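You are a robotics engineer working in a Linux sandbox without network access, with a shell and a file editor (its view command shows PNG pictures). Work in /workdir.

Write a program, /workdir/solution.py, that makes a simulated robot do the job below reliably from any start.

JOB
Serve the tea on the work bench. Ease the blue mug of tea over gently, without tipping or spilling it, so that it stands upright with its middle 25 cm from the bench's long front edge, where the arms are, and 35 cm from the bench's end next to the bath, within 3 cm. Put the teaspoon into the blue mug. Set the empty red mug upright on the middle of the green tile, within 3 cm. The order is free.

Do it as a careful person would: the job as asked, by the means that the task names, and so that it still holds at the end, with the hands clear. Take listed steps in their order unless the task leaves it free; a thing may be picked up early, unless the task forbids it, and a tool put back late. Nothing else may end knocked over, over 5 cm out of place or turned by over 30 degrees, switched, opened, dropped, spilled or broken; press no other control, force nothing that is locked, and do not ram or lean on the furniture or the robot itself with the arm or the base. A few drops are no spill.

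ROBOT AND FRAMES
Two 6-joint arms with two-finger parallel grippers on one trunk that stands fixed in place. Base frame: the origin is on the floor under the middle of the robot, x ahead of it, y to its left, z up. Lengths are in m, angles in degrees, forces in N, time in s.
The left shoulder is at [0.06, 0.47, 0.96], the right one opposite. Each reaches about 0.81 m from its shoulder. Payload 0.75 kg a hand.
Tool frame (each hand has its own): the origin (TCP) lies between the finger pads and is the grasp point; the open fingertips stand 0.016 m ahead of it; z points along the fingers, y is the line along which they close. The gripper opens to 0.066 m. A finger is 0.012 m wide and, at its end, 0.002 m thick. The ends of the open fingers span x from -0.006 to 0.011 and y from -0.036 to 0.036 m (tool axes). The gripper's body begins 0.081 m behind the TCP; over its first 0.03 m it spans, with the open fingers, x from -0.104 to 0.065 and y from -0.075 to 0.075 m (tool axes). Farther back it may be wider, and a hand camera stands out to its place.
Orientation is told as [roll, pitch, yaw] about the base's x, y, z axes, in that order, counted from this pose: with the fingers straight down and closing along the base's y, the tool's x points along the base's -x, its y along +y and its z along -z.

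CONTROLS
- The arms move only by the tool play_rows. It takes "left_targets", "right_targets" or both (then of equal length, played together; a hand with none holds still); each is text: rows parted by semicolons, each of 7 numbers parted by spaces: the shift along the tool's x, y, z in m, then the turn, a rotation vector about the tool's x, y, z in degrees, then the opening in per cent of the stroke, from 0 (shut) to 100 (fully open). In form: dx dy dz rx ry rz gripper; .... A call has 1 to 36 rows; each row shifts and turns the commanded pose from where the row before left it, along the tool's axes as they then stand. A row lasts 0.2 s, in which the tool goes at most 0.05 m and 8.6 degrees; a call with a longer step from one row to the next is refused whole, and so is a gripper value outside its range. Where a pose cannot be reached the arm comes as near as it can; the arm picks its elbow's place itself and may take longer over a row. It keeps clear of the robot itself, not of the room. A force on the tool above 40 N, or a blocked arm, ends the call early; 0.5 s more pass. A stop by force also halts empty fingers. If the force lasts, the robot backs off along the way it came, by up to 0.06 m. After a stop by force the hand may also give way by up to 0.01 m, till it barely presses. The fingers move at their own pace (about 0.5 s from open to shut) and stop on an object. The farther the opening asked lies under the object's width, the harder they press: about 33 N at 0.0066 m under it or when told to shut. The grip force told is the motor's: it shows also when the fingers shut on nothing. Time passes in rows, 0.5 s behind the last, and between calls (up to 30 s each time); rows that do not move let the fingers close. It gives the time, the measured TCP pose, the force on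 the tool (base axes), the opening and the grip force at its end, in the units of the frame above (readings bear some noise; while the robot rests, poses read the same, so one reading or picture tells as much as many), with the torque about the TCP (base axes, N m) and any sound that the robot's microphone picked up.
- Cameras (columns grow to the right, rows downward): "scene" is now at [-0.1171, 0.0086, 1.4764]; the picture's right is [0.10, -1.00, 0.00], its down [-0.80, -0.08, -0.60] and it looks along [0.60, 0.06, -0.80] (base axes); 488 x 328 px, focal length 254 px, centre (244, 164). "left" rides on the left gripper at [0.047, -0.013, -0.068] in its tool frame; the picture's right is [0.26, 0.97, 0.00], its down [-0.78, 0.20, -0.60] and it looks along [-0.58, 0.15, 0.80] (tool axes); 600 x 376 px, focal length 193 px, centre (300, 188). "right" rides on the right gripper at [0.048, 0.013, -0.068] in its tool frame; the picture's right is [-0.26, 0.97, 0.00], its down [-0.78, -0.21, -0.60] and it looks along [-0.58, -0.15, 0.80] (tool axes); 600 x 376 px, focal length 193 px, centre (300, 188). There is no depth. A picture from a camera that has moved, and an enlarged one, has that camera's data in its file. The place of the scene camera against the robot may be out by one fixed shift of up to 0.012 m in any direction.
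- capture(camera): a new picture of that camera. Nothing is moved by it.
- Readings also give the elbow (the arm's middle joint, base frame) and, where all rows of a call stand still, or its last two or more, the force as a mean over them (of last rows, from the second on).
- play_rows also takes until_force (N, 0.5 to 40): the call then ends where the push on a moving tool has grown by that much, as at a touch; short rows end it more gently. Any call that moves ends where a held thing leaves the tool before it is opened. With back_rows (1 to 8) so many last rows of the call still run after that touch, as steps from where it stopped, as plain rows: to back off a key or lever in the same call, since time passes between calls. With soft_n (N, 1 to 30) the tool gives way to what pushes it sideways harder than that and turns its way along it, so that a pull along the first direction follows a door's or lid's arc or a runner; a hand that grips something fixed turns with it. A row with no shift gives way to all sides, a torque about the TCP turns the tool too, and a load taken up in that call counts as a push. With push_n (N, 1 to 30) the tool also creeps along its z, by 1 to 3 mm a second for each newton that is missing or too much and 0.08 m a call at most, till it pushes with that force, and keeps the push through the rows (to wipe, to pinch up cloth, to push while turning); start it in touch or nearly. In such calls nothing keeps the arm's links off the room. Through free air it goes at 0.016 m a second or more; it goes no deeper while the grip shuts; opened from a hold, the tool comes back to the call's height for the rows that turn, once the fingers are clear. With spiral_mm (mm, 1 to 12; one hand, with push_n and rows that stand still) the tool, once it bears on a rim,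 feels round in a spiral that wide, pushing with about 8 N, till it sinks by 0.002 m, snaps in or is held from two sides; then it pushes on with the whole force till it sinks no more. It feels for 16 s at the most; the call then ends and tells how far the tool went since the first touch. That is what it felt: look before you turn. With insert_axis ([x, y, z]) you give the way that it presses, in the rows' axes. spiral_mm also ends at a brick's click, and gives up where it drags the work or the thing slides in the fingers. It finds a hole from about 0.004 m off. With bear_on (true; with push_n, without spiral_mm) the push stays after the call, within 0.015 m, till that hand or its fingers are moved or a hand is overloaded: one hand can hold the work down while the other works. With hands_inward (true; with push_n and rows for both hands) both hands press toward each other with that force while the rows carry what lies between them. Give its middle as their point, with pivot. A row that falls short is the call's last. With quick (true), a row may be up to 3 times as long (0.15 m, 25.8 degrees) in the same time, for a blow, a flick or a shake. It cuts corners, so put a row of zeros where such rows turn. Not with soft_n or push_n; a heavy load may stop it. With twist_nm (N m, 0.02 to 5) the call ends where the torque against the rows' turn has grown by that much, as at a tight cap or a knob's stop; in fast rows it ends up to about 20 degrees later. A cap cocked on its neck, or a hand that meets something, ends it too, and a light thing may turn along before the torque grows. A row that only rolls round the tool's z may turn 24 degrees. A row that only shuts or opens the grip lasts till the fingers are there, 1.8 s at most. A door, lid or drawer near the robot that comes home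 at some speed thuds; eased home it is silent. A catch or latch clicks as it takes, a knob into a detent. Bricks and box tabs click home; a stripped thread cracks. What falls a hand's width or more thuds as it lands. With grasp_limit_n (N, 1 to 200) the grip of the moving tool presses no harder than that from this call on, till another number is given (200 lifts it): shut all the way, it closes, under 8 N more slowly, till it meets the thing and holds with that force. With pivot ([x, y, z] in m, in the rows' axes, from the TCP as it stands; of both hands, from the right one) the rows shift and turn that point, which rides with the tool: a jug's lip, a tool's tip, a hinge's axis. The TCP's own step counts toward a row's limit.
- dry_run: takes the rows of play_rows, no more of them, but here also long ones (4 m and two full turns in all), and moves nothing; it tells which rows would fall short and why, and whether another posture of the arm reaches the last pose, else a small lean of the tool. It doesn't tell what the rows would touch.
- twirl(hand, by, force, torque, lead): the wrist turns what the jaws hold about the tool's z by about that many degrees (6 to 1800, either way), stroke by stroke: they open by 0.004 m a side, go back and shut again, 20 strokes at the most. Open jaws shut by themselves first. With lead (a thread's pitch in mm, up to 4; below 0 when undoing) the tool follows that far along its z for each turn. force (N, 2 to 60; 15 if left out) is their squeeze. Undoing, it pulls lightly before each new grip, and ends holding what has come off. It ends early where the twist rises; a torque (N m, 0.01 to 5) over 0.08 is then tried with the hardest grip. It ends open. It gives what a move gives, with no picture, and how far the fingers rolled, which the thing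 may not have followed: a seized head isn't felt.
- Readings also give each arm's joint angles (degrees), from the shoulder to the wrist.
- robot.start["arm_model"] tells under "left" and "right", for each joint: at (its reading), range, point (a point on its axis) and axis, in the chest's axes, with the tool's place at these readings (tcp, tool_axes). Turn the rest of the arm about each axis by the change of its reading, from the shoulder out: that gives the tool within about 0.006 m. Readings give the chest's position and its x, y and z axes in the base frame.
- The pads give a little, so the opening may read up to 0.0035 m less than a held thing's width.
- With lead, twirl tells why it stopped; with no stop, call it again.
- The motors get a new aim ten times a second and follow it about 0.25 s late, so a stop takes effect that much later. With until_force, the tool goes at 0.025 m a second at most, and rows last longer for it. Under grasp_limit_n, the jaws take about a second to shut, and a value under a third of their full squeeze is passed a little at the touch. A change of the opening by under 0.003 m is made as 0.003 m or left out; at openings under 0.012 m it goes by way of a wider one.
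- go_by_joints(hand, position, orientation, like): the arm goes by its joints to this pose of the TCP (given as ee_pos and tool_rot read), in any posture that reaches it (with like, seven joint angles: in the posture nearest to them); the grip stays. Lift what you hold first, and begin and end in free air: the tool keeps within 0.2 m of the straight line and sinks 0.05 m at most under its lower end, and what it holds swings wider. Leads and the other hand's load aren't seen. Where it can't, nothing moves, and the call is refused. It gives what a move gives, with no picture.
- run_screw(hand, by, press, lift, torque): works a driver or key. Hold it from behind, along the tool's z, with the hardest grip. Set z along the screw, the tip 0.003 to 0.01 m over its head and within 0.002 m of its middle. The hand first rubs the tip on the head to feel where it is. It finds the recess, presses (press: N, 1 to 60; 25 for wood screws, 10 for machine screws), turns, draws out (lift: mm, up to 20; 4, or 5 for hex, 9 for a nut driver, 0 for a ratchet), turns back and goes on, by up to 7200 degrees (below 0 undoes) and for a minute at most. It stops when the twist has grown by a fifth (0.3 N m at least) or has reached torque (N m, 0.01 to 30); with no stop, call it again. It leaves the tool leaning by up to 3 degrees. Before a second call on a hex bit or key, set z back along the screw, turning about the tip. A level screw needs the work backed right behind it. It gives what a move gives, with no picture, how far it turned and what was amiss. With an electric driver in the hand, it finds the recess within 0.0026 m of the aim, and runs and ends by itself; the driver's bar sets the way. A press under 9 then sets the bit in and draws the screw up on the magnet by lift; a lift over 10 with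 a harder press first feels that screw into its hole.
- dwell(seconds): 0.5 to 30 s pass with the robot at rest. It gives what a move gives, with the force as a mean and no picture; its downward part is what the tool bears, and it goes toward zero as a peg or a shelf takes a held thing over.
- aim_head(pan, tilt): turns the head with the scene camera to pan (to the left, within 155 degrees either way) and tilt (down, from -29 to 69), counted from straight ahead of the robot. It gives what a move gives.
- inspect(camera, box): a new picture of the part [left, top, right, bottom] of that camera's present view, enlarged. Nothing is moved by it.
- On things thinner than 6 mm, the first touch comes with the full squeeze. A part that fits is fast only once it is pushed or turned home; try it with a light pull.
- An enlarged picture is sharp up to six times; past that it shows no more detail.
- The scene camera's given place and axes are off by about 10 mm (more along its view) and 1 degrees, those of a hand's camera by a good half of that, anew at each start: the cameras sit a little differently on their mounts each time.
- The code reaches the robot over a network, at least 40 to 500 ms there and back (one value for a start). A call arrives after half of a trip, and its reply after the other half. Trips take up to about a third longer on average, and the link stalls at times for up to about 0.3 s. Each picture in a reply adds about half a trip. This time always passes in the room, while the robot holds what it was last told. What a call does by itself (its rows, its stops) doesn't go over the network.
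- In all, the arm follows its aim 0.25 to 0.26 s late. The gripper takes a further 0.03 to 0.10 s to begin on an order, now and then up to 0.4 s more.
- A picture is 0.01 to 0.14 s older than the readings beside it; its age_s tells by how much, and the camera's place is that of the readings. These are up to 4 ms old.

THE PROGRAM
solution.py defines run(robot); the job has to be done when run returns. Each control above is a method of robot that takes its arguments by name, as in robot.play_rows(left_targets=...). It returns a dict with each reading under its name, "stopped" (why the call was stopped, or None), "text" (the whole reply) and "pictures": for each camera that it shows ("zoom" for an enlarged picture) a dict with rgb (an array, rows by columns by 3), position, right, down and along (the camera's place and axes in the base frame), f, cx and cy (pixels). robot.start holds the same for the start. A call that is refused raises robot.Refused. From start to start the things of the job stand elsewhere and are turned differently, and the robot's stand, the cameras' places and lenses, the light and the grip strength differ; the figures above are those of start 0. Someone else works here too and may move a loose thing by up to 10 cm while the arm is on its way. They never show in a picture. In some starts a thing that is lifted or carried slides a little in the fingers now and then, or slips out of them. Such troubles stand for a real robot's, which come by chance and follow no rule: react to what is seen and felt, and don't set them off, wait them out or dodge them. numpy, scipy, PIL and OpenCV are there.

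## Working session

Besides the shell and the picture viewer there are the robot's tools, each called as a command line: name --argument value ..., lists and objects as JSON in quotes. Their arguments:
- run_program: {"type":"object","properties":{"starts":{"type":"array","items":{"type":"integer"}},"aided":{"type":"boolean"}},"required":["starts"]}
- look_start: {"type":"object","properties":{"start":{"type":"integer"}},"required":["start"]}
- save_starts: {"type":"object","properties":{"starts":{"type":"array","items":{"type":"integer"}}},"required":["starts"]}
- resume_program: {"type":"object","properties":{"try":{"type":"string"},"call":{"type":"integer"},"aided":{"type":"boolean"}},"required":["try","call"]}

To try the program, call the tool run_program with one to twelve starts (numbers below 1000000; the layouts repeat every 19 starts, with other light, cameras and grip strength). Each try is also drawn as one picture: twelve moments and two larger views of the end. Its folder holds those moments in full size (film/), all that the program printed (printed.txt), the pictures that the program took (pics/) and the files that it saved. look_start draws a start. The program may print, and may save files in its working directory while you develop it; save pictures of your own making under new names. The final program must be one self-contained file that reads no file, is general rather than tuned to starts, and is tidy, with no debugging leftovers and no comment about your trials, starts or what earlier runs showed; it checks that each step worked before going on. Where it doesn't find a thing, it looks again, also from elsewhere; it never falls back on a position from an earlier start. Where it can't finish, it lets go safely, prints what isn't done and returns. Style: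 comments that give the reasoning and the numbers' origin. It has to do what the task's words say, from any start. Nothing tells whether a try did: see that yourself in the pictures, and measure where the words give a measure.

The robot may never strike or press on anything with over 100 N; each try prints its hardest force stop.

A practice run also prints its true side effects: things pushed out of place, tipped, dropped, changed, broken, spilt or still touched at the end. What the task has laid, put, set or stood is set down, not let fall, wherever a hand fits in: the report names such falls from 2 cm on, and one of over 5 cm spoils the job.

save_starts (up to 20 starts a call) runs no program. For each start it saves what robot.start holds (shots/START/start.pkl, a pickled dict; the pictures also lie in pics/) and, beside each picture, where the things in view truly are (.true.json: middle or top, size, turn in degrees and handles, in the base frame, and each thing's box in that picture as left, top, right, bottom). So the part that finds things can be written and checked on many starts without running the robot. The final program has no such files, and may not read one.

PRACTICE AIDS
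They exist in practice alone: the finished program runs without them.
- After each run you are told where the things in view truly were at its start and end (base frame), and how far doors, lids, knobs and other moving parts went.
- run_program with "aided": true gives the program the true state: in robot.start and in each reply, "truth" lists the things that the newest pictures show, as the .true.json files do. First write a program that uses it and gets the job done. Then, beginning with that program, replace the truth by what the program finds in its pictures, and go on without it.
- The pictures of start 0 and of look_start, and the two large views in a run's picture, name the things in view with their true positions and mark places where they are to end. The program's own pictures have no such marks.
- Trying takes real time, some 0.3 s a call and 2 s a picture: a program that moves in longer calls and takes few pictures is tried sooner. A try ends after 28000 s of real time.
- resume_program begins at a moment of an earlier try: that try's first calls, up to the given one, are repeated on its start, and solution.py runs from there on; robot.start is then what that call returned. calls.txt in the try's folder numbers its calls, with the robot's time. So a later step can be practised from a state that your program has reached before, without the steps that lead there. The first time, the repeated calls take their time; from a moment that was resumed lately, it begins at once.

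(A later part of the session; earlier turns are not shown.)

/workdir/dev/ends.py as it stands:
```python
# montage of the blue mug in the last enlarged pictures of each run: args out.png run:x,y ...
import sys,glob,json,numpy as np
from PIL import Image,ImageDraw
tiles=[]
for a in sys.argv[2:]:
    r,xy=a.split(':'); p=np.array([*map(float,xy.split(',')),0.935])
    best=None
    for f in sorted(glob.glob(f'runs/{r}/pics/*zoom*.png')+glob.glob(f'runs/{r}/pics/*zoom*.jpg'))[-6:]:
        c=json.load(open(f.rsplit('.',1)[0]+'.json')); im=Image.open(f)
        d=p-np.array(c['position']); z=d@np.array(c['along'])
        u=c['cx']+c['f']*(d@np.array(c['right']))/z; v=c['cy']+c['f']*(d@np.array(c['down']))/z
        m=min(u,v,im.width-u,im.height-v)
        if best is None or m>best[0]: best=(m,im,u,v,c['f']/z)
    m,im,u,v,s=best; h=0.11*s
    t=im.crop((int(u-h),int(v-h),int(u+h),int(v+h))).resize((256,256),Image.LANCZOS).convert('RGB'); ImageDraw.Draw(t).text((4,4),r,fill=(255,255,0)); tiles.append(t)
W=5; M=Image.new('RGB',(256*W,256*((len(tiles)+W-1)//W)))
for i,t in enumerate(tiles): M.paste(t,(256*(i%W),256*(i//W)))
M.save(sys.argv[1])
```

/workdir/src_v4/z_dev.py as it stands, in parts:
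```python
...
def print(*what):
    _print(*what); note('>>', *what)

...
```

View /workdir/dev/ends026.png

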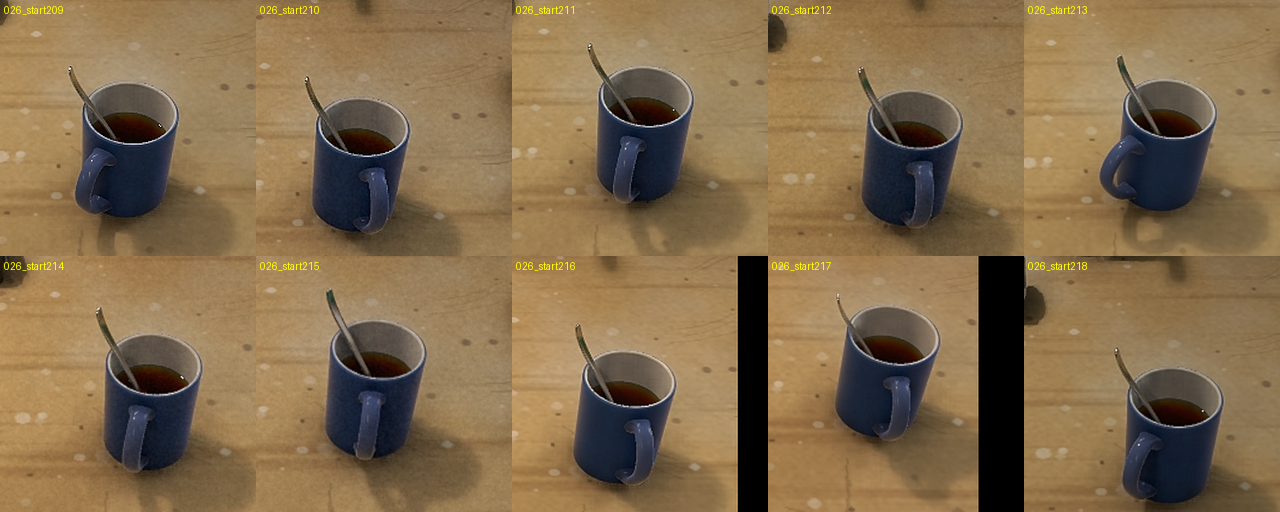

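run_program --starts '[219,220,221,222,223,224,225,226,227]'

```text
start 219: the program ran to its end; ended at 196 s after 159 calls; force stops 0; side effects: none; picture: runs/027_start219/film.png
truly, at the start (base frame, m): mug middle [0.451, 0.118, 0.907], turned 180.0 degrees; work bench top [0.69, 0.37, 0.86], turned -180.0 degrees; teaspoon middle [0.396, -0.353, 0.867], turned -25.0 degrees; mug middle [0.38, 0.344, 0.907], turned 180.0 degrees; wall tile middle [0.62, 0.2, 0.863], turned -180.0 degrees
truly, at the end (base frame, m): mug middle [0.543, -0.135, 0.907], turned -174.0 degrees; work bench top [0.69, 0.37, 0.86], turned -180.0 degrees; mug middle [0.614, 0.198, 0.914], turned 174.0 degrees; wall tile middle [0.62, 0.2, 0.863], turned 180.0 degrees; roller wheel middle [0.585, -0.33, 0.881], turned to 0.0 degrees (shut 0.0, open 360.0)
truly, parts that move: roller wheel turns from 0 (shut) to 360 (open) degrees: 0 at the start, 0 to 0 on the way, 0 at the end; stud finder button slides from 0 (shut) to 3 (open) mm: -0 at the start, -0 to -0 on the way, -0 at the end; sealant gun trigger turns from 0 (shut) to 19 (open) degrees: -0 at the start, -0 to -0 on the way, -0 at the end; board screw 3 slides from 0 (shut) to 20 (open) mm: 0 at the start, 0 to 0 on the way, 0 at the end; board screw 4 slides from 0 (shut) to 20 (open) mm: 0 at the start, 0 to 0 on the way, 0 at the end; sprayer pump slides from 0 (shut) to 55 (open) mm: -0 at the start, -0 to -0 on the way, -0 at the end; heat gun switch turns from 0 (shut) to 50 (open) degrees: -0 at the start, -0 to -0 on the way, -0 at the end
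The tea is served.

start 220: the program ran to its end; ended at 210 s after 142 calls; force stops 0; side effects: none; picture: runs/027_start220/film.png
truly, at the start (base frame, m): mug middle [0.409, -0.075, 0.907], turned 180.0 degrees; work bench top [0.64, 0.37, 0.86], turned -180.0 degrees; teaspoon middle [0.367, -0.242, 0.867], turned 133.0 degrees; mug middle [0.361, 0.158, 0.907], turned 180.0 degrees; wall tile middle [0.57, 0.2, 0.863], turned -180.0 degrees; roller wheel middle [0.535, -0.33, 0.881], turned to 0.0 degrees (shut 0.0, open 360.0)
truly, at the end (base frame, m): mug middle [0.492, -0.129, 0.907], turned -179.0 degrees; work bench top [0.64, 0.37, 0.86], turned -180.0 degrees; teaspoon middle [0.521, -0.109, 0.931], turned -75.0 degrees; mug middle [0.564, 0.195, 0.914], turned -163.0 degrees; wall tile middle [0.57, 0.2, 0.863], turned 180.0 degrees; roller wheel middle [0.535, -0.33, 0.881], turned to 0.0 degrees (shut 0.0, open 360.0); levelling wedge middle [0.61, 0.495, 0.868], turned -180.0 degrees
truly, parts that move: roller wheel turns from 0 (shut) to 360 (open) degrees: 0 at the start, 0 to 0 on the way, 0 at the end; stud finder button slides from 0 (shut) to 3 (open) mm: -0 at the start, -0 to -0 on the way, -0 at the end; board screw 4 slides from 0 (shut) to 20 (open) mm: 0 at the start, 0 to 0 on the way, 0 at the end; sealant gun trigger turns from 0 (shut) to 19 (open) degrees: -0 at the start, -0 to -0 on the way, -0 at the end; board screw 3 slides from 0 (shut) to 20 (open) mm: 0 at the start, 0 to 0 on the way, 0 at the end; sprayer pump slides from 0 (shut) to 55 (open) mm: -0 at the start, -0 to -0 on the way, -0 at the end; heat gun switch turns from 0 (shut) to 50 (open) degrees: -0 at the start, -0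 to -0 on the way, -0 at the end
Setback: the teaspoon is not where it was
The tea is served.

start 221: the program ran to its end; ended at 145 s after 120 calls; force stops 0; side effects: none; picture: runs/027_start221/film.png
truly, at the start (base frame, m): mug middle [0.444, -0.002, 0.907], turned 180.0 degrees; teaspoon middle [0.356, -0.269, 0.867], turned 5.0 degrees; mug middle [0.352, 0.139, 0.907], turned 180.0 degrees; wall tile middle [0.52, 0.2, 0.863], turned -180.0 degrees; roller wheel middle [0.485, -0.33, 0.881], turned to 0.0 degrees (shut 0.0, open 360.0); seam roller middle [0.571, -0.342, 0.875], turned 180.0 degrees
truly, at the end (base frame, m): mug middle [0.443, -0.137, 0.907], turned 178.0 degrees; work bench top [0.59, 0.37, 0.86], turned -180.0 degrees; mug middle [0.516, 0.199, 0.914], turned -160.0 degrees; wall tile middle [0.52, 0.2, 0.863], turned 180.0 degrees; roller wheel middle [0.485, -0.33, 0.881], turned to 0.0 degrees (shut 0.0, open 360.0); levelling wedge middle [0.56, 0.495, 0.868], turned -180.0 degrees; stud finder middle [0.55, 0.64, 0.874], turned -90.0 degrees; carpenter's pencil middle [0.58, 0.54, 0.863], turned -180.0 degrees; seam roller middle [0.571, -0.342, 0.875], turned 180.0 degrees
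truly, parts that move: roller wheel turns from 0 (shut) to 360 (open) degrees: 0 at the start, 0 to 0 on the way, 0 at the end; stud finder button slides from 0 (shut) to 3 (open) mm: -0 at the start, -0 to -0 on the way, -0 at the end; damp meter button slides from 0 (shut) to 3 (open) mm: -0 at the start, -0 to -0 on the way, -0 at the end; sealant gun trigger turns from 0 (shut) to 19 (open) degrees: -0 at the start, -0 to -0 on the way, -0 at the end; board screw 4 slides from 0 (shut) to 20 (open) mm: 0 at the start, 0 to 0 on the way, 0 at the end; sprayer pump slides from 0 (shut) to 55 (open) mm: -0 at the start, -0 to -0 on the way, -0 at the end
The tea is served.

start 222: the program ran to its end; ended at 181 s after 140 calls; force stops 0; side effects: none; picture: runs/027_start222/film.png
truly, at the start (base frame, m): mug middle [0.348, -0.106, 0.907], turned 180.0 degrees; work bench top [0.59, 0.32, 0.86], turned 180.0 degrees; teaspoon middle [0.357, -0.32, 0.867], turned 80.0 degrees; mug middle [0.279, 0.161, 0.907], turned 180.0 degrees; wall tile middle [0.485, 0.073, 0.863], turned -102.0 degrees; roller wheel middle [0.485, -0.38, 0.881], turned to 0.0 degrees (shut 0.0, open 360.0); seam roller middle [0.571, -0.392, 0.875], turned 180.0 degrees; thread tape middle [0.64, 0.08, 0.868], turned 180.0 degrees
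truly, at the end (base frame, m): mug middle [0.441, -0.18, 0.907], turned -178.0 degrees; work bench top [0.59, 0.32, 0.86], turned 180.0 degrees; teaspoon middle [0.471, -0.163, 0.93], turned -110.0 degrees; mug middle [0.483, 0.067, 0.914], turned -160.0 degrees; wall tile middle [0.485, 0.073, 0.863], turned -102.0 degrees; roller wheel middle [0.485, -0.38, 0.881], turned to 0.0 degrees (shut 0.0, open 360.0); levelling wedge middle [0.56, 0.445, 0.868], turned 180.0 degrees; stud finder middle [0.55, 0.59, 0.874], turned -90.0 degrees; carpenter's pencil middle [0.58, 0.49, 0.863], turned 180.0 degrees; damp meter middle [0.546, 0.69, 0.874], turned -90.0 degrees; seam roller middle [0.571, -0.392, 0.875], turned 180.0 degrees
truly, parts that move: roller wheel turns from 0 (shut) to 360 (open) degrees: 0 at the start, 0 to 0 on the way, 0 at the end; stud finder button slides from 0 (shut) to 3 (open) mm: -0 at the start, -0 to -0 on the way, -0 at the end; damp meter button slides from 0 (shut) to 3 (open) mm: -0 at the start, -0 to -0 on the way, -0 at the end; sealant gun trigger turns from 0 (shut) to 19 (open) degrees: -0 at the start, -0 to -0 on the way, -0 at the end; sprayer pump slides from 0 (shut) to 55 (open) mm: -0 at the start, -0 to -0 on the way, -0 at the end
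Setback: the red mug is not where it was
The tea is served.

start 223: the program ran to its end; ended at 215 s after 146 calls; force stops 0; side effects: none; picture: runs/027_start223/film.png
truly, at the start (base frame, m): mug middle [0.376, 0.053, 0.907], turned 180.0 degrees; work bench top [0.59, 0.37, 0.86], turned 180.0 degrees; teaspoon middle [0.298, -0.228, 0.867], turned 158.0 degrees; mug middle [0.337, 0.386, 0.907], turned 180.0 degrees; wall tile middle [0.52, 0.2, 0.863], turned 180.0 degrees; roller wheel middle [0.485, -0.33, 0.881], turned to 0.0 degrees (shut 0.0, open 360.0)
truly, at the end (base frame, m): mug middle [0.441, -0.128, 0.907], turned -177.0 degrees; work bench top [0.59, 0.37, 0.86], turned 180.0 degrees; teaspoon middle [0.469, -0.108, 0.931], turned -98.0 degrees; mug middle [0.514, 0.201, 0.914], turned 166.0 degrees; wall tile middle [0.52, 0.2, 0.863], turned 180.0 degrees; roller wheel middle [0.485, -0.33, 0.881], turned to 0.0 degrees (shut 0.0, open 360.0); levelling wedge middle [0.56, 0.495, 0.868], turned 180.0 degrees; stud finder middle [0.55, 0.64, 0.874], turned -90.0 degrees; carpenter's pencil middle [0.58, 0.54, 0.863], turned 180.0 degrees
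truly, parts that move: roller wheel turns from 0 (shut) to 360 (open) degrees: 0 at the start, 0 to 0 on the way, 0 at the end; stud finder button slides from 0 (shut) to 3 (open) mm: -0 at the start, -0 to -0 on the way, -0 at the end; damp meter button slides from 0 (shut) to 3 (open) mm: -0 at the start, -0 to -0 on the way, -0 at the end; sealant gun trigger turns from 0 (shut) to 19 (open) degrees: -0 at the start, -0 to -0 on the way, -0 at the end; board screw 1 slides from 0 (shut) to 20 (open) mm: 0 at the start, 0 to 0 on the way, 0 at the end; board screw 2 slides from 0 (shut) to 20 (open) mm: 0 at the start, 0 to 0 on the way, 0 at the end; board screw 3 slides from 0 (shut) to 20 (open) mm: 0 at the start, 0 to 0 on the way, 0 at the end; board screw 4 slides from 0 (shut) to 20 (open) mm: 0 at the start, 0 to 0 on the way, 0 at the end
Setback: the teaspoon is not where it was
The tea is served.

start 224: the program ran to its end; ended at 177 s after 120 calls; force stops 0; side effects: none; picture: runs/027_start224/film.png
truly, at the start (base frame, m): mug middle [0.422, 0.098, 0.907], turned 180.0 degrees; work bench top [0.59, 0.42, 0.86], turned -180.0 degrees; teaspoon middle [0.323, -0.064, 0.867], turned -78.0 degrees; mug middle [0.335, 0.369, 0.907], turned 180.0 degrees; wall tile middle [0.449, 0.231, 0.863], turned 3.0 degrees; roller wheel middle [0.485, -0.28, 0.881], turned to 0.0 degrees (shut 0.0, open 360.0); thread tape middle [0.64, 0.18, 0.868], turned -180.0 degrees
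truly, at the end (base frame, m): mug middle [0.439, -0.074, 0.907], turned 162.0 degrees; work bench top [0.59, 0.42, 0.86], turned -180.0 degrees; teaspoon middle [0.476, -0.088, 0.93], turned 167.0 degrees; mug middle [0.442, 0.227, 0.914], turned 167.0 degrees; wall tile middle [0.449, 0.231, 0.863], turned 3.0 degrees; levelling wedge middle [0.56, 0.545, 0.868], turned -180.0 degrees; roller wheel middle [0.485, -0.28, 0.881], turned to 0.0 degrees (shut 0.0, open 360.0); carpenter's pencil middle [0.58, 0.59, 0.863], turned -180.0 degrees; stud finder middle [0.55, 0.69, 0.874], turned -90.0 degrees
truly, parts that move: roller wheel turns from 0 (shut) to 360 (open) degrees: 0 at the start, 0 to 0 on the way, 0 at the end; stud finder button slides from 0 (shut) to 3 (open) mm: -0 at the start, -0 to -0 on the way, -0 at the end; damp meter button slides from 0 (shut) to 3 (open) mm: -0 at the start, -0 to -0 on the way, -0 at the end; sealant gun trigger turns from 0 (shut) to 19 (open) degrees: -0 at the start, -0 to -0 on the way, -0 at the end; board screw 3 slides from 0 (shut) to 20 (open) mm: 0 at the start, 0 to 0 on the way, 0 at the end; sprayer pump slides from 0 (shut) to 55 (open) mm: -0 at the start, -0 to -0 on the way, -0 at the end
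The tea is served.

start 225: the program ran to its end; ended at 151 s after 117 calls; force stops 0; side effects: none; picture: runs/027_start225/film.png
truly, at the start (base frame, m): mug middle [0.377, 0.044, 0.907], turned 180.0 degrees; work bench top [0.59, 0.47, 0.86], turned 180.0 degrees; teaspoon middle [0.298, -0.137, 0.867], turned 157.0 degrees; mug middle [0.29, 0.328, 0.907], turned 180.0 degrees; wall tile middle [0.449, 0.338, 0.863], turned -10.0 degrees; roller wheel middle [0.485, -0.23, 0.881], turned to 0.0 degrees (shut 0.0, open 360.0); thread tape middle [0.64, 0.23, 0.868], turned 180.0 degrees; seam roller middle [0.571, -0.242, 0.875], turned 180.0 degrees
truly, at the end (base frame, m): mug middle [0.44, -0.032, 0.907], turned -178.0 degrees; work bench top [0.59, 0.47, 0.86], turned 180.0 degrees; mug middle [0.449, 0.337, 0.914], turned -167.0 degrees; wall tile middle [0.449, 0.338, 0.863], turned -10.0 degrees; levelling wedge middle [0.56, 0.595, 0.868], turned 180.0 degrees; roller wheel middle [0.485, -0.23, 0.881], turned to 0.0 degrees (shut 0.0, open 360.0)
truly, parts that move: roller wheel turns from 0 (shut) to 360 (open) degrees: 0 at the start, 0 to 0 on the way, 0 at the end; stud finder button slides from 0 (shut) to 3 (open) mm: -0 at the start, -0 to -0 on the way, -0 at the end; sealant gun trigger turns from 0 (shut) to 19 (open) degrees: -0 at the start, -0 to -0 on the way, -0 at the end; board screw 2 slides from 0 (shut) to 20 (open) mm: 0 at the start, 0 to 0 on the way, 0 at the end; sprayer pump slides from 0 (shut) to 55 (open) mm: -0 at the start, -0 to -0 on the way, -0 at the end; heat gun switch turns from 0 (shut) to 50 (open) degrees: -0 at the start, -0 to -0 on the way, -0 at the end
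The tea is served.

start 226: the program ran to its end; ended at 150 s after 124 calls; force stops 0; side effects: none; picture: runs/027_start226/film.png
truly, at the start (base frame, m): mug middle [0.425, 0.013, 0.907], turned 180.0 degrees; work bench top [0.64, 0.37, 0.86], turned 180.0 degrees; teaspoon middle [0.395, -0.111, 0.867], turned 76.0 degrees; mug middle [0.391, 0.312, 0.907], turned 180.0 degrees; wall tile middle [0.514, 0.159, 0.863], turned -172.0 degrees; roller wheel middle [0.535, -0.33, 0.881], turned to 0.0 degrees (shut 0.0, open 360.0)
truly, at the end (base frame, m): mug middle [0.489, -0.13, 0.907], turned -180.0 degrees; work bench top [0.64, 0.37, 0.86], turned 180.0 degrees; mug middle [0.506, 0.154, 0.914], turned 170.0 degrees; wall tile middle [0.514, 0.159, 0.863], turned -172.0 degrees; roller wheel middle [0.535, -0.33, 0.881], turned to 0.0 degrees (shut 0.0, open 360.0); levelling wedge middle [0.61, 0.495, 0.868], turned 180.0 degrees
truly, parts that move: roller wheel turns from 0 (shut) to 360 (open) degrees: 0 at the start, 0 to 0 on the way, 0 at the end; stud finder button slides from 0 (shut) to 3 (open) mm: -0 at the start, -0 to -0 on the way, -0 at the end; sealant gun trigger turns from 0 (shut) to 19 (open) degrees: -0 at the start, -0 to -0 on the way, -0 at the end
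The tea is served.

start 227: the program ran to its end; ended at 232 s after 175 calls; force stops 0; side effects: none; picture: runs/027_start227/film.png
truly, at the start (base frame, m): mug middle [0.395, -0.035, 0.907], turned 180.0 degrees; work bench top [0.59, 0.32, 0.86], turned 180.0 degrees; teaspoon middle [0.38, -0.327, 0.867], turned -103.0 degrees; mug middle [0.333, 0.314, 0.907], turned 180.0 degrees; wall tile middle [0.52, 0.15, 0.863], turned 180.0 degrees; roller wheel middle [0.485, -0.38, 0.881], turned to 0.0 degrees (shut 0.0, open 360.0)
truly, at the end (base frame, m): mug middle [0.441, -0.183, 0.907], turned 176.0 degrees; work bench top [0.59, 0.32, 0.86], turned 180.0 degrees; teaspoon middle [0.471, -0.168, 0.93], turned -114.0 degrees; mug middle [0.515, 0.146, 0.914], turned 147.0 degrees; wall tile middle [0.52, 0.15, 0.863], turned 180.0 degrees; roller wheel middle [0.485, -0.38, 0.881], turned to 0.0 degrees (shut 0.0, open 360.0); levelling wedge middle [0.56, 0.445, 0.868], turned 180.0 degrees; stud finder middle [0.55, 0.59, 0.874], turned -90.0 degrees; carpenter's pencil middle [0.58, 0.49, 0.863], turned 180.0 degrees; damp meter middle [0.546, 0.69, 0.874], turned -90.0 degrees; seam roller middle [0.571, -0.392, 0.875], turned 180.0 degrees
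truly, parts that move: roller wheel turns from 0 (shut) to 360 (open) degrees: 0 at the start, 0 to 0 on the way, 0 at the end; stud finder button slides from 0 (shut) to 3 (open) mm: -0 at the start, -0 to -0 on the way, -0 at the end; damp meter button slides from 0 (shut) to 3 (open) mm: -0 at the start, -0 to -0 on the way, -0 at the end; sealant gun trigger turns from 0 (shut) to 19 (open) degrees: -0 at the start, -0 to -0 on the way, -0 at the end; board screw 4 slides from 0 (shut) to 20 (open) mm: 0 at the start, 0 to 0 on the way, 0 at the end; board screw 3 slides from 0 (shut) to 20 (open) mm: 0 at the start, 0 to 0 on the way, 0 at the end; sprayer pump slides from 0 (shut) to 55 (open) mm: -0 at the start, -0 to -0 on the way, -0 at the end; heat gun switch turns from 0 (shut) to 50 (open) degrees: -0 at the start, -0 to -0 on the way, -0 at the end
Setback: the red mug is not where it was
Setback: the left hand was stopped in row 1 (left hand): the held thing left the tool; the commanded pose is now the measured one
The tea is served.
```

```bash
cd /workdir; sed -n 15,85p runs/026_start215/calls.txt | awk '{printf "%s:%s:%s  ", $1,$2,$4} END{print ""}'; ls runs/026_start215/pics | grep png | tr '\n' ' '; cat runs/026_start215/printed.txt
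```

```text
15:15.0:play_rows  16:15.1:capture  17:16.7:play_rows  18:16.8:capture  19:18.7:play_rows  20:18.7:capture  21:21.7:play_rows  22:23.1:play_rows  23:24.0:play_rows  24:26.0:play_rows  25:27.4:play_rows  26:27.5:capture  27:29.6:play_rows  28:29.7:capture  29:31.7:play_rows  30:31.8:capture  31:33.9:play_rows  32:33.9:capture  33:35.2:play_rows  34:36.0:play_rows  35:38.1:play_rows  36:39.6:play_rows  37:40.6:play_rows  38:42.4:play_rows  39:43.2:play_rows  40:45.8:play_rows  41:45.8:inspect  42:45.9:inspect  43:46.0:inspect  44:46.1:inspect  45:46.2:inspect  46:46.3:inspect  47:49.4:play_rows  48:49.5:capture  49:51.4:play_rows  50:51.5:capture  51:53.6:play_rows  52:53.7:capture  53:55.3:play_rows  54:55.4:capture  55:57.3:play_rows  56:57.3:capture  57:60.3:play_rows  58:61.0:play_rows  59:62.8:play_rows  60:63.8:play_rows  61:65.4:play_rows  62:66.5:play_rows  63:67.5:play_rows  64:67.6:capture  65:69.7:play_rows  66:69.8:capture  67:71.9:play_rows  68:71.9:capture  69:73.0:play_rows  70:73.8:play_rows  71:75.5:play_rows  72:77.0:play_rows  73:78.0:play_rows  74:79.8:play_rows  75:80.6:play_rows  76:83.3:play_rows  77:83.4:inspect  78:83.5:inspect  79:83.6:inspect  80:83.7:inspect  81:83.8:inspect  82:83.9:inspect  83:87.9:play_rows  84:88.0:capture  85:91.4:play_rows  
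000_left.png 000_right.png 000_scene.png 005_scene.png 006_zoom.png 007_zoom.png 008_zoom.png 009_zoom.png 010_zoom.png 011_zoom.png 013_left.png 016_left.png 018_left.png 020_left.png 023_left.png 030_left.png 033_left.png 035_left.png 037_left.png 049_zoom.png 050_zoom.png 051_zoom.png 052_zoom.png 053_zoom.png 054_zoom.png 056_left.png 059_left.png 061_left.png 063_left.png 066_left.png 075_left.png 078_left.png 080_left.png 091_zoom.png 092_zoom.png 093_zoom.png 094_zoom.png 095_zoom.png 096_zoom.png 099_right.png 101_right.png 104_right.png 106_right.png 108_right.png 119_right.png 127_zoom.png 128_zoom.png 129_zoom.png 130_zoom.png 131_zoom.png 132_zoom.png 134_right.png 137_right.png 139_right.png 141_right.png 155_right.png 156_zoom.png 167_zoom.png 168_zoom.png 169_zoom.png 170_zoom.png 171_zoom.png 172_zoom.png Setback: the red mug has slipped in the fingers
Setback: the red mug has slipped in the fingers
The tea is served.
```

```bash
cd /workdir; python3 dev/ends.py dev/ends027.png 027_start219:.56,-.133 027_start220:.51,-.129 027_start221:.46,-.137 027_start222:.46,-.18 027_start223:.46,-.128 027_start224:.457,-.08 027_start225:.46,-.032 027_start226:.508,-.13 027_start227:.46,-.183
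python3 - <<'E'
import numpy as np
from PIL import Image,ImageDraw
R=[(219,(.69,.37),(.543,-.135,-174),(.614,.198,174),(.62,.2)),(220,(.64,.37),(.492,-.129,-179),(.564,.195,-163),(.57,.2)),(221,(.59,.37),(.443,-.137,178),(.516,.199,-160),(.52,.2)),(222,(.59,.32),(.441,-.18,-178),(.483,.067,-160),(.485,.073)),(223,(.59,.37),(.441,-.128,-177),(.514,.201,166),(.52,.2)),(224,(.59,.42),(.439,-.074,162),(.442,.227,167),(.449,.231)),(225,(.59,.47),(.44,-.032,-178),(.449,.337,-167),(.449,.338)),(226,(.64,.37),(.489,-.13,180),(.506,.154,170),(.514,.159)),(227,(.59,.32),(.441,-.183,176),(.515,.146,147),(.52,.15))]
def e(m,t):
    p=np.array(m[:2]); a=p-0.019*np.array([np.cos(np.radians(m[2])),np.sin(np.radians(m[2]))]); return '%2.0f/%2.0f'%(1000*np.linalg.norm(p-t),1000*np.linalg.norm(a-t))
for s,top,b,r,t in R: print(s,'blue outline/axis',e(b,np.array(top)-[.14,.5]),'red',e(r,np.array(t)))
fs=['030','033','035','037','075','078','080']
M=Image.new('RGB',(4*320,2*250))
for i,f in enumerate(fs):
    im=Image.open(f'runs/026_start215/pics/{f}_left.png').convert('RGB').crop((60,0,540,376)).resize((320,250)); ImageDraw.Draw(im).text((4,4),f,fill=(255,255,0)); M.paste(im,(320*(i%4),250*(i//4)))
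M.save('dev/slip215.png')
E
awk '{printf "%s:%s:%s  ", $1,$2,substr($4,1,4)} END{print ""}' runs/027_start227/calls.txt | cut -c1-2600
```

```text
219 blue outline/axis  9/12 red  6/13
220 blue outline/axis  8/11 red  8/12
221 blue outline/axis 10/14 red  4/15
222 blue outline/axis  9/10 red  6/16
223 blue outline/axis  9/10 red  6/13
224 blue outline/axis 13/ 7 red  8/14
225 blue outline/axis 10/ 9 red  1/19
226 blue outline/axis 11/ 8 red  9/14
227 blue outline/axis  9/11 red  6/18
1:2.9:play  2:5.5:play  3:6.8:aim_  4:7.0:capt  5:7.4:insp  6:7.7:insp  7:8.0:insp  8:8.3:insp  9:8.7:insp  10:9.1:insp  11:12.5:play  12:12.7:capt  13:15.3:play  14:15.5:capt  15:17.6:play  16:17.8:capt  17:20.0:play  18:20.2:capt  19:23.1:play  20:24.1:play  21:26.1:play  22:26.3:insp  23:26.6:insp  24:26.9:insp  25:27.2:insp  26:27.5:insp  27:27.9:insp  28:30.7:play  29:30.9:capt  30:33.2:play  31:33.4:capt  32:35.5:play  33:35.8:capt  34:38.0:play  35:38.2:capt  36:40.3:play  37:40.5:capt  38:43.7:play  39:45.3:play  40:46.5:play  41:48.6:play  42:50.0:play  43:50.2:capt  44:51.5:play  45:53.2:play  46:54.4:play  47:56.3:play  48:57.2:play  49:59.0:play  50:59.2:insp  51:59.5:insp  52:59.9:insp  53:60.3:insp  54:60.6:insp  55:60.9:insp  56:63.4:play  57:63.6:capt  58:65.9:play  59:66.1:capt  60:68.1:play  61:68.3:capt  62:70.4:play  63:70.5:capt  64:72.5:play  65:72.7:capt  66:75.8:play  67:77.5:play  68:78.7:play  69:80.8:play  70:82.2:play  71:82.4:capt  72:84.8:play  73:85.0:capt  74:87.3:play  75:87.6:capt  76:90.0:play  77:90.2:capt  78:92.5:play  79:92.7:capt  80:95.0:play  81:95.2:capt  82:97.5:play  83:97.8:capt  84:100.0:play  85:100.3:capt  86:102.6:play  87:102.8:capt  88:105.1:play  89:105.4:capt  90:107.7:play  91:107.8:capt  92:110.1:play  93:110.4:capt  94:112.7:play  95:112.9:capt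  96:114.0:play  97:114.2:capt  98:114.5:insp  99:116.6:play  100:118.2:play  101:120.5:play  102:123.0:play  103:124.1:play  104:126.0:play  105:127.2:play  106:130.2:play  107:130.4:insp  108:130.7:insp  109:131.0:insp  110:131.3:insp  111:131.7:insp  112:132.0:insp  113:135.8:play  114:136.0:capt  115:139.6:play  116:139.9:capt  117:142.6:play  118:142.9:capt  119:144.8:play  120:145.0:capt  121:147.5:play  122:147.7:capt  123:150.7:play  124:153.6:play  125:154.7:play  126:156.8:play  127:159.0:play  128:161.1:play  129:163.3:play  130:164.5:play  131:164.8:capt  132:169.5:play  133:170.7:play  134:172.7:play  135:174.2:play  136:176.9:play  137:177.2:insp  138:177.5:insp  139:177.8:insp  140:178.2:insp  141:178.5:insp  142:178.9:insp  143:183.2:play  144:183.4:capt  145:186.5:play  146:186.8:capt  147:188.8:play  148:189.1:capt  149:191.3:play  150:191.6:capt  151:193.6:play  152:194.7:play  153:196.1:play  154:198.7:play  155:200.4:play  156:201.6:play  157:203.4:play  158:205.8:play  159:210.2:play  160:210.4:capt  161:211.4:insp  162:213.4:play  163:215.7:play  164:218.5:play  165:220.8:play  166:222.0:play  167:223.9:play  168:225.3:play  169:230.2:play  170:230.5:insp  171:230.8:insp  172:231.1:insp  173:231.5:insp  174:231.8:insp  175:232.1:insp  
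```

View /workdir/dev/ends027.png

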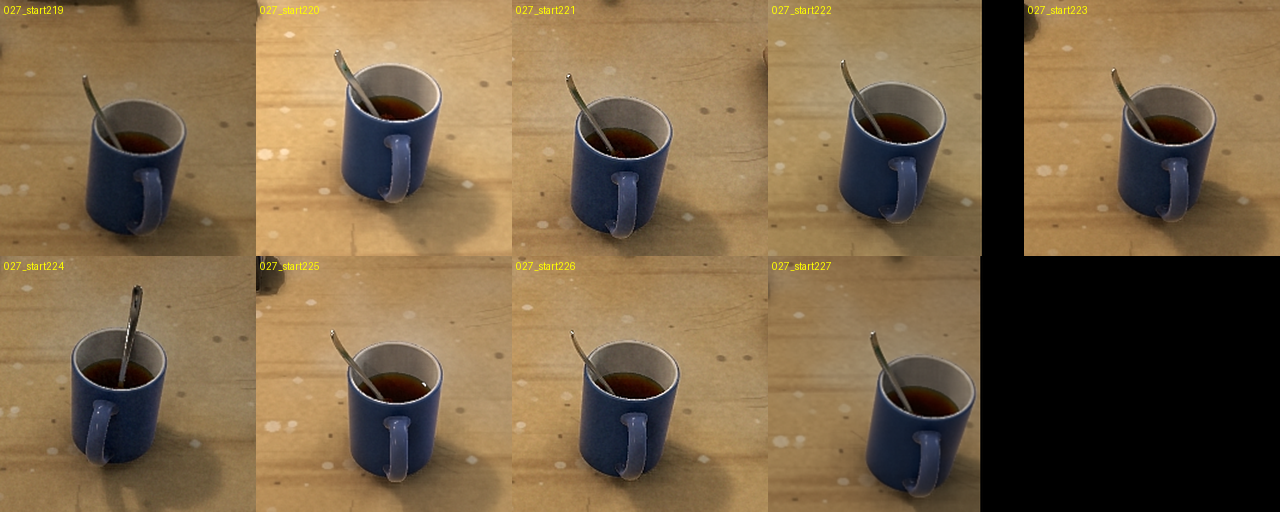

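View /workdir/dev/slip215.png

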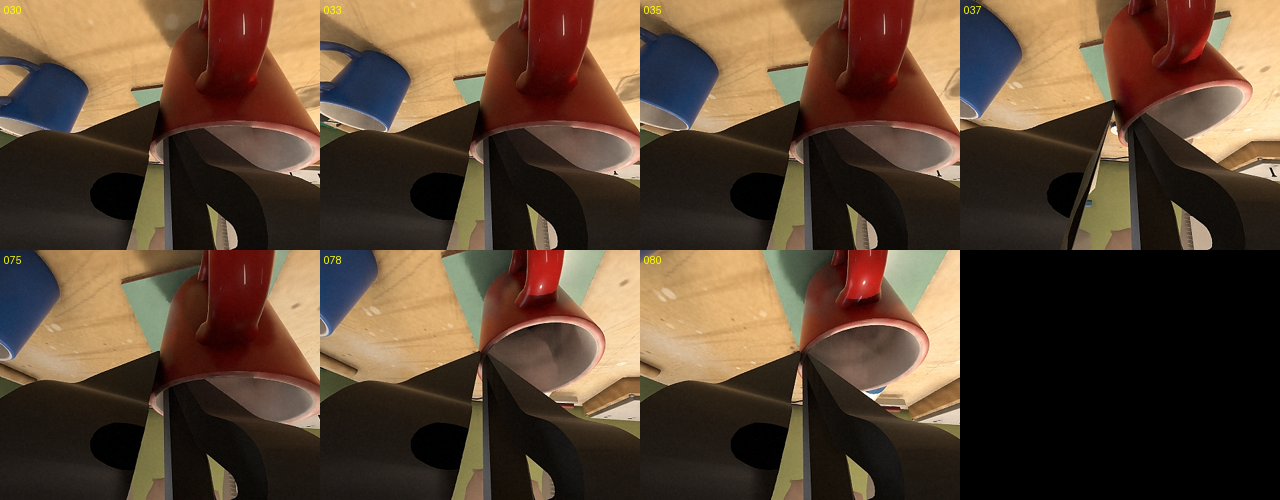

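View /workdir/runs/027_start227/film.png

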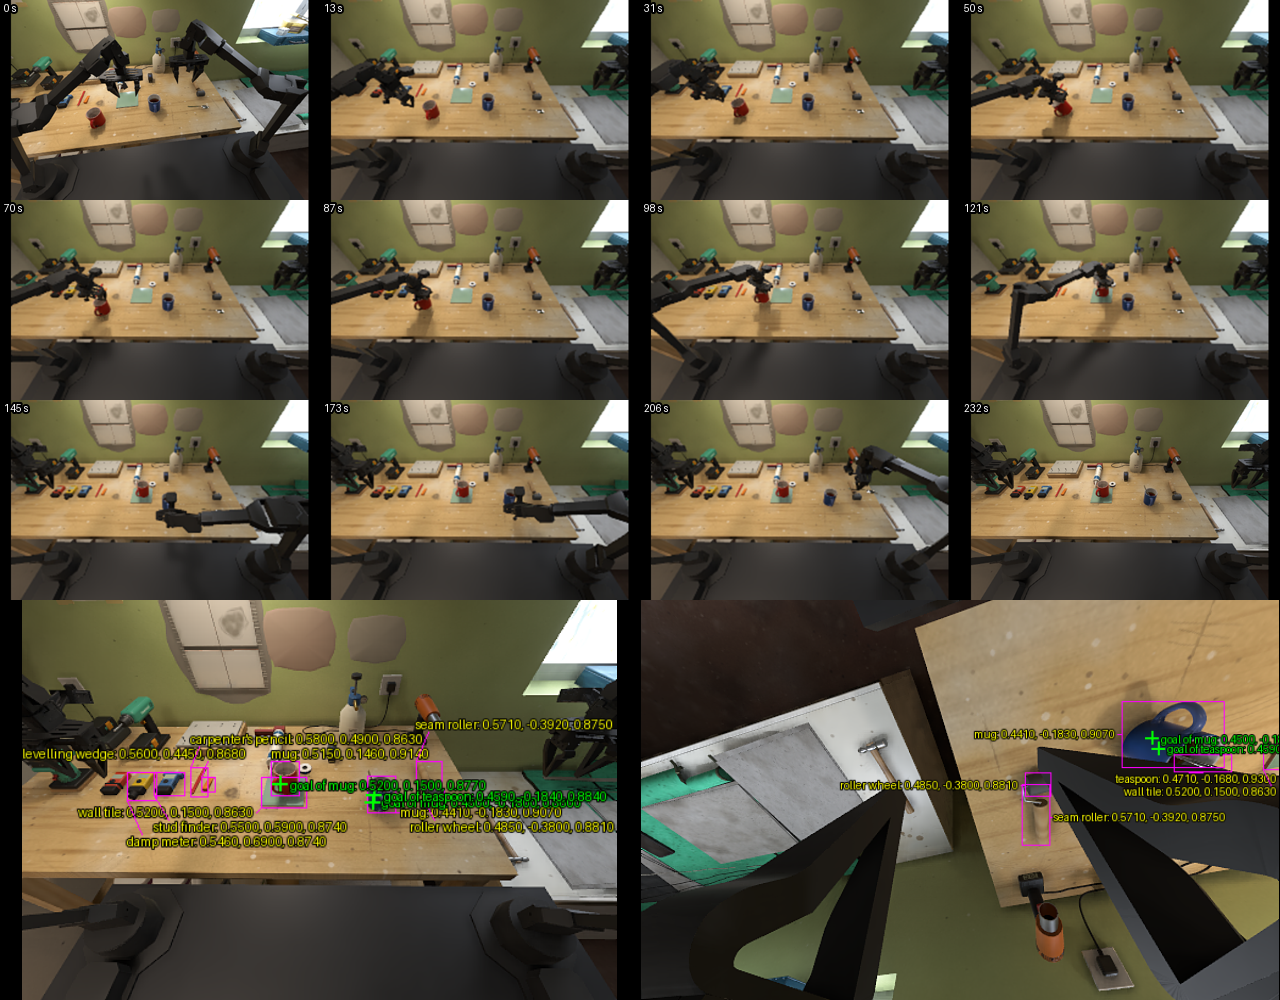

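```bash
cd /workdir; ls runs/027_start227/pics | grep png | sed -n 20,45p | tr '\n' ' '; ls runs/027_start227/film; python3 - <<'E'
import glob
from PIL import Image,ImageDraw
d='runs/027_start227/'
L=sorted(glob.glob(d+'pics/0*_left.png'))
print(L)
E
cat src/c_hand.py
```

```text
031_zoom.png 034_left.png 036_left.png 038_left.png 041_left.png 043_left.png 051_left.png 059_zoom.png 060_zoom.png 061_zoom.png 062_zoom.png 063_zoom.png 064_zoom.png 067_left.png 069_left.png 071_left.png 074_left.png 076_left.png 084_left.png 086_left.png 089_left.png 091_left.png 094_left.png 096_left.png 098_left.png 101_left.png 00_0s.png
01_13s.png
02_31s.png
03_50s.png
04_70s.png
05_87s.png
06_98s.png
07_121s.png
08_145s.png
09_173s.png
10_206s.png
11_232s.png
['runs/027_start227/pics/000_left.png', 'runs/027_start227/pics/014_left.png', 'runs/027_start227/pics/016_left.png', 'runs/027_start227/pics/019_left.png', 'runs/027_start227/pics/021_left.png', 'runs/027_start227/pics/034_left.png', 'runs/027_start227/pics/036_left.png', 'runs/027_start227/pics/038_left.png', 'runs/027_start227/pics/041_left.png', 'runs/027_start227/pics/043_left.png', 'runs/027_start227/pics/051_left.png', 'runs/027_start227/pics/067_left.png', 'runs/027_start227/pics/069_left.png', 'runs/027_start227/pics/071_left.png', 'runs/027_start227/pics/074_left.png', 'runs/027_start227/pics/076_left.png', 'runs/027_start227/pics/084_left.png', 'runs/027_start227/pics/086_left.png', 'runs/027_start227/pics/089_left.png', 'runs/027_start227/pics/091_left.png', 'runs/027_start227/pics/094_left.png', 'runs/027_start227/pics/096_left.png', 'runs/027_start227/pics/098_left.png']


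# ------------------------------------------------------------------ the hands

DOWN = np.diag([-1.0, 1.0, -1.0])                       # the tool's axes at orientation [0, 0, 0]
STROKE = 0.066
FINGERTIP = np.array([0.003, 0, 0.016])                 # between the fingers' ends, in the tool frame
UPPER_ARM, FOREARM, WRIST_TO_TCP = 0.306, 0.300, 0.200  # the links of the arm model
REACH = UPPER_ARM + FOREARM - 0.021                     # shoulder to wrist with the elbow still bent by 30 degrees
CLEAR = BENCH + 0.19                                    # a TCP this high passes over a mug with the spoon in it


class Pose(namedtuple('Pose', 'at axes')):
    def shifted(self, by):
        return Pose(self.at + by, self.axes)

    def backed(self, distance):
        return self.shifted(-distance * self.axes[:, 2])

    def rotation_to(self, other):
        """The rotation vector about this pose's own axes."""
        return Rotation.from_matrix(self.axes.T @ other.axes).as_rotvec(degrees=True)

    def angle_to(self, other):
        return np.linalg.norm(self.rotation_to(other))

    def distance_to(self, other):
        return np.linalg.norm(other.at - self.at)

    def toward(self, other, share):
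        turned = Rotation.from_rotvec(share * self.rotation_to(other), degrees=True).as_matrix()
        return Pose(self.at + share * (other.at - self.at), self.axes @ turned)


def tool_pose(at, azimuth, lean):
    """Fingers leaning from straight down toward `azimuth`; at a lean above 0 the camera is underneath."""
    return Pose(np.array(at, float), turn('z', azimuth) @ turn('y', -lean) @ DOWN)


def room(poses, opening, things):
    """The least gap between the gripper at any of these poses and any of these things.

    The gripper is taken as points on the fingers, which widen from their tips, and on the stated span of its body.
    """
    half = STROKE * opening / 200 + 0.002
    fingers = [FINGERTIP + [x * (0.006 + 0.25 * back), y * (half + min(0.46 * back, 0.025)), -back]
               for back in (0, 0.025, 0.05, 0.075) for x in (-1, 1) for y in (-1, 1)]
    rail = [(x, y, -0.081) for x in (-0.035, 0, 0.035) for y in np.linspace(-0.075, 0.075, 7)]
    stalks = [(x, y, z) for x, z in ((-0.104, -0.081), (-0.07, -0.081), (0.065, -0.06)) for y in (-0.025, 0, 0.025)]
    where = np.array([pose.at + np.array(fingers + rail + stalks) @ pose.axes.T for pose in poses])
    return min([thing.gap(where).min() for thing in things], default=1)


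class Hand:
    """One arm. It keeps three poses apart: `aim` is the command, `read()` the reading and `pose` the true one."""

    def __init__(self, robot, side):
        self.robot, self.side = robot, side
        self.sign = 1 if side == 'left' else -1
        self.shoulder = np.array([0.06, 0.47 * self.sign, 0.96])
        # At home the hand is well above the bench and out of the head camera's way.
        self.home = Pose(np.array([0.28, 0.5 * self.sign, BENCH + 0.3]), DOWN)
        self.reply = robot.start
        self.aim, self.opening = self.read(), 100
        self.offset, self.twist = np.zeros(3), np.eye(3)        # from the reading to the true pose
        self.camera = View(robot.start['pictures'][side])       # kept in the tool frame
        self.camera.position = (self.camera.position - self.aim.at) @ self.aim.axes
        self.camera.axes = self.aim.axes.T @ self.camera.axes
        self.brightest, self.finger_fit = self.camera.rgb.max(2), 0

    def read(self):
        axes = Rotation.from_euler('xyz', self.reply[self.side + '_tool_rot'], degrees=True).as_matrix()
        return Pose(np.array(self.reply[self.side + '_ee_pos']), axes @ DOWN)

    @property
    def pose(self):
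        read = self.read()
        return Pose(read.at + self.offset, read.axes @ self.twist)

    @property
    def width(self):
        return self.reply[self.side + '_width']

    def at_height(self, height):
        return Pose(points(*self.pose.at[:2], height), self.pose.axes)

    def as_read(self, pose):
        """What the arm reads when it truly is at `pose`."""
        return Pose(pose.at - self.offset, pose.axes @ self.twist.T)

    # -- what the arm can reach

    def azimuth(self, where):
        return bearing(where - self.shoulder)

    def forearm_axes(self, pose):
        """With the elbow up; z runs along the forearm."""
        to_wrist = pose.backed(WRIST_TO_TCP).at - self.shoulder
        span = np.linalg.norm(to_wrist)
        bend = np.arccos(min((FOREARM ** 2 + span ** 2 - UPPER_ARM ** 2) / (2 * FOREARM * span), 1))
        return turn('z', bearing(to_wrist)) @ turn('y', np.degrees(np.arccos(to_wrist[2] / span) + bend))

    def wrist_angles(self, pose):
        return Rotation.from_matrix(self.forearm_axes(pose).T @ pose.axes).as_euler('ZYZ', degrees=True)

    def stretch(self, pose):
        return np.linalg.norm(self.as_read(pose).backed(WRIST_TO_TCP).at - self.shoulder)

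    def reaches(self, poses):
        """Whether the wrist keeps off its stops (175, 126 and 175) and off the straight posture, where it flips."""
        for pose in poses:
            if not 0.2 < self.stretch(pose) < REACH:
                return False
            roll, bend, spin = self.wrist_angles(self.as_read(pose))
            if abs(roll) > 150 or not 18 < bend < 120 or abs(spin) > 168:
                return False
        return True

    def raised(self, pose):
        """The pose lifted clear of all things, and drawn in toward the shoulder if it is out of reach there."""
        pose = pose.shifted(max(CLEAR - pose.at[2], 0) * UP)
        while self.stretch(pose) > REACH:
            pose = pose.shifted(-0.005 * heading(self.azimuth(pose.backed(WRIST_TO_TCP).at)))
        return pose

    # -- moving; `step` is the way per row of 0.2 s, and so sets the speed

    def play(self, aims, opening=None, **options):
        """One row per aim; the opening changes evenly along them. Returns why it stopped early, if it did."""
        openings = np.linspace(self.opening, self.opening if opening is None else opening, len(aims) + 1)[1:]
        for first in range(0, len(aims), 36):
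            rows, last = [], self.aim
            for aim, percent in zip(aims[first:first + 36], openings[first:]):
                row = *(aim.at - last.at) @ last.axes, *last.rotation_to(aim), percent
                rows.append(' '.join(f'{number:.5f}' for number in row))
                last = aim
            self.reply = self.robot.play_rows(**{self.side + '_targets': ';'.join(rows)}, **options)
            self.aim, self.opening = last, percent
            note(self.side, 't', self.reply['time_s'], len(rows), 'rows aim', last.at, 'lag', ((self.read().at - last.at) * 1000).round(), last.rotation_to(self.read()).round(1), 'F', self.reply[self.side + '_wrist_force'], 'w', self.width, (self.reply['stopped'] or '')[:90])
            # After a stop the robot says where its command now lies: on the row's line, or at the reading.
            # A lag of 35 mm is more than friction and load explain: then the row fell short.
            stopped, read = self.reply['stopped'], self.read()
            if stopped and "row's line" in stopped:
                self.aim = Pose(min(aims, key=read.distance_to).at, read.axes)
            elif stopped or read.distance_to(last) > 0.035:
                self.aim = read
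            if stopped:
                return stopped
        return None

    def follow(self, aims, opening=None):
        if stopped := self.play(aims, opening):
            raise Setback(f'the {self.side} hand was {stopped}')

    def line(self, aim, step):
        """Aims in a straight line from the present one, turning by 6 degrees a row at most."""
        count = max(self.aim.distance_to(aim) / step, self.aim.angle_to(aim) / 6)
        return [self.aim.toward(aim, share) for share in np.linspace(0, 1, int(count) + 2)[1:]]

    def aim_for(self, pose):
        """The command that brings the hand to `pose` if it goes on trailing as it does now."""
        wanted, read = self.as_read(pose), self.read()
        return Pose(self.aim.at + wanted.at - read.at, wanted.axes @ read.axes.T @ self.aim.axes)

    def move(self, pose, step=0.015, opening=None):
        self.follow(self.line(self.aim_for(pose), step), opening)

    def settle(self, pose, within=0.0035, tries=2):
        """Make up for what the joints' friction has swallowed of the last move."""
        for _ in range(tries):
            if self.pose.distance_to(pose) > within or self.pose.angle_to(pose) > 3:
                self.move(pose, 0.006)

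    def travel(self, pose, step=0.04, opening=None):
        """Through free air: straight, the wrist's joints turning evenly, so that none meets its stop."""
        ends = self.aim, self.as_read(pose)
        a, b = (Pose(end.at, self.forearm_axes(end)) for end in ends)
        wrist_a, wrist_b = map(self.wrist_angles, ends)
        for count in itertools.count(int(a.distance_to(b) / step) + 2):
            shares = np.linspace(0, 1, count)
            wrists = Rotation.from_euler('ZYZ', np.linspace(wrist_a, wrist_b, count), degrees=True).as_matrix()
            aims = [Pose(at, axes @ wrist) for (at, axes), wrist in zip(map(partial(a.toward, b), shares), wrists)]
            if max(map(Pose.angle_to, aims, aims[1:])) < 200 * step:    # 8 degrees at the longest step; 8.6 may be
                break
        self.follow(aims[1:], opening)

    def grip(self, opening, rows=3):
        """Move the fingers and give them two more rows, as they begin up to half a second late."""
        self.play([self.aim] * rows, opening)       # a stop for letting go of a thing is no trouble here
        self.follow([self.aim] * 2)

    def touch_down(self, height, beyond):
        """Sink till the hand is borne, which is expected with the TCP at `height` or up to `beyond` lower.

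        Friction alone can set off a stop on force, so the way to `height` goes by position; the soft joints take
        up a few mm too many. The first move uses up the joints' lost motion, so that the second lands well.
        """
        for above in (0.007, 0.001):
            self.move(self.at_height(height + above), 0.003)
        self.play(self.line(self.aim_for(self.at_height(height - beyond)), 0.001), until_force=7)

    def withdraw(self):
        """Let go, draw the fingers out along their length, rise and go home."""
        if self.pose.at[2] < CLEAR - 0.02:
            if self.opening < 30:
                self.grip(36, rows=4)               # 24 mm: frees a handle, and still fits into a mug
            self.play(self.line(self.as_read(self.pose.backed(0.065)), 0.012))
            self.play(self.line(self.as_read(self.raised(self.pose)), 0.03))
        if self.aim.distance_to(self.home) > 0.001:
            self.twist = np.eye(3)
            self.travel(self.home.shifted(self.offset), opening=100)

    # -- looking

    def glance(self):
        """A picture whose camera is placed by where the hand is believed to be."""
        view = View(self.robot.capture(camera=self.side)['pictures'][self.side])
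        if self.finger_fit < 0.9 and self.opening == 100:
            # The open fingers are what is dark in all pictures. Over half of their outline has to show.
            self.brightest = np.maximum(self.brightest, view.rgb.max(2))
            shift, fit = mount_shift(self.camera, ramp(self.brightest, 170, 70))
            if fit > max(self.finger_fit, 0.55):
                self.camera.position, self.finger_fit = self.camera.position + shift, fit
        pose = self.pose
        view.position, view.axes = pose.at + pose.axes @ self.camera.position, pose.axes @ self.camera.axes
        return view

    def look(self, grain, needed=False):
        """A picture whose camera is placed by the bench's grain; this also tells where the hand truly is."""
        view = self.glance()
        change = grain.correction(view)
        if needed and (change is None or not self.finger_fit):
            raise Setback(f'the {self.side} camera cannot make out the bench or the fingers')
        if change is None:
            note('NO GRAIN')
            return view
        view = view.moved(change)
        axes, read = view.axes @ self.camera.axes.T, self.read()
        self.offset, self.twist = view.position - axes @ self.camera.position - read.at, read.axes.T @ axes
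        note(self.side, 'true', self.pose.at, 'offset', (self.offset * 1000).round(1), 'twist', Rotation.from_matrix(axes @ read.axes.T).as_rotvec(degrees=True).round(1))
        return view
```

```bash
cd /workdir; python3 - <<'E'
from PIL import Image,ImageDraw
d='runs/027_start227/'
M=Image.new('RGB',(1200,376*2))
for i,f in enumerate(['pics/043_left.png','pics/051_left.png']):
    im=Image.open(d+f).convert('RGB'); ImageDraw.Draw(im).text((4,4),f,fill=(255,255,0)); M.paste(im,(600*i,0))
im=Image.open(d+'film/03_50s.png').convert('RGB'); w,h=im.size; print(w,h)
M.paste(im.crop((int(.2*w),int(.33*h),int(.52*w),int(.68*h))).resize((520,376),Image.LANCZOS),(0,376))
im=Image.open(d+'pics/067_left.png').convert('RGB'); M.paste(im,(600,376))
M.save('dev/slip227.png')
E
```

```text
640 400
```

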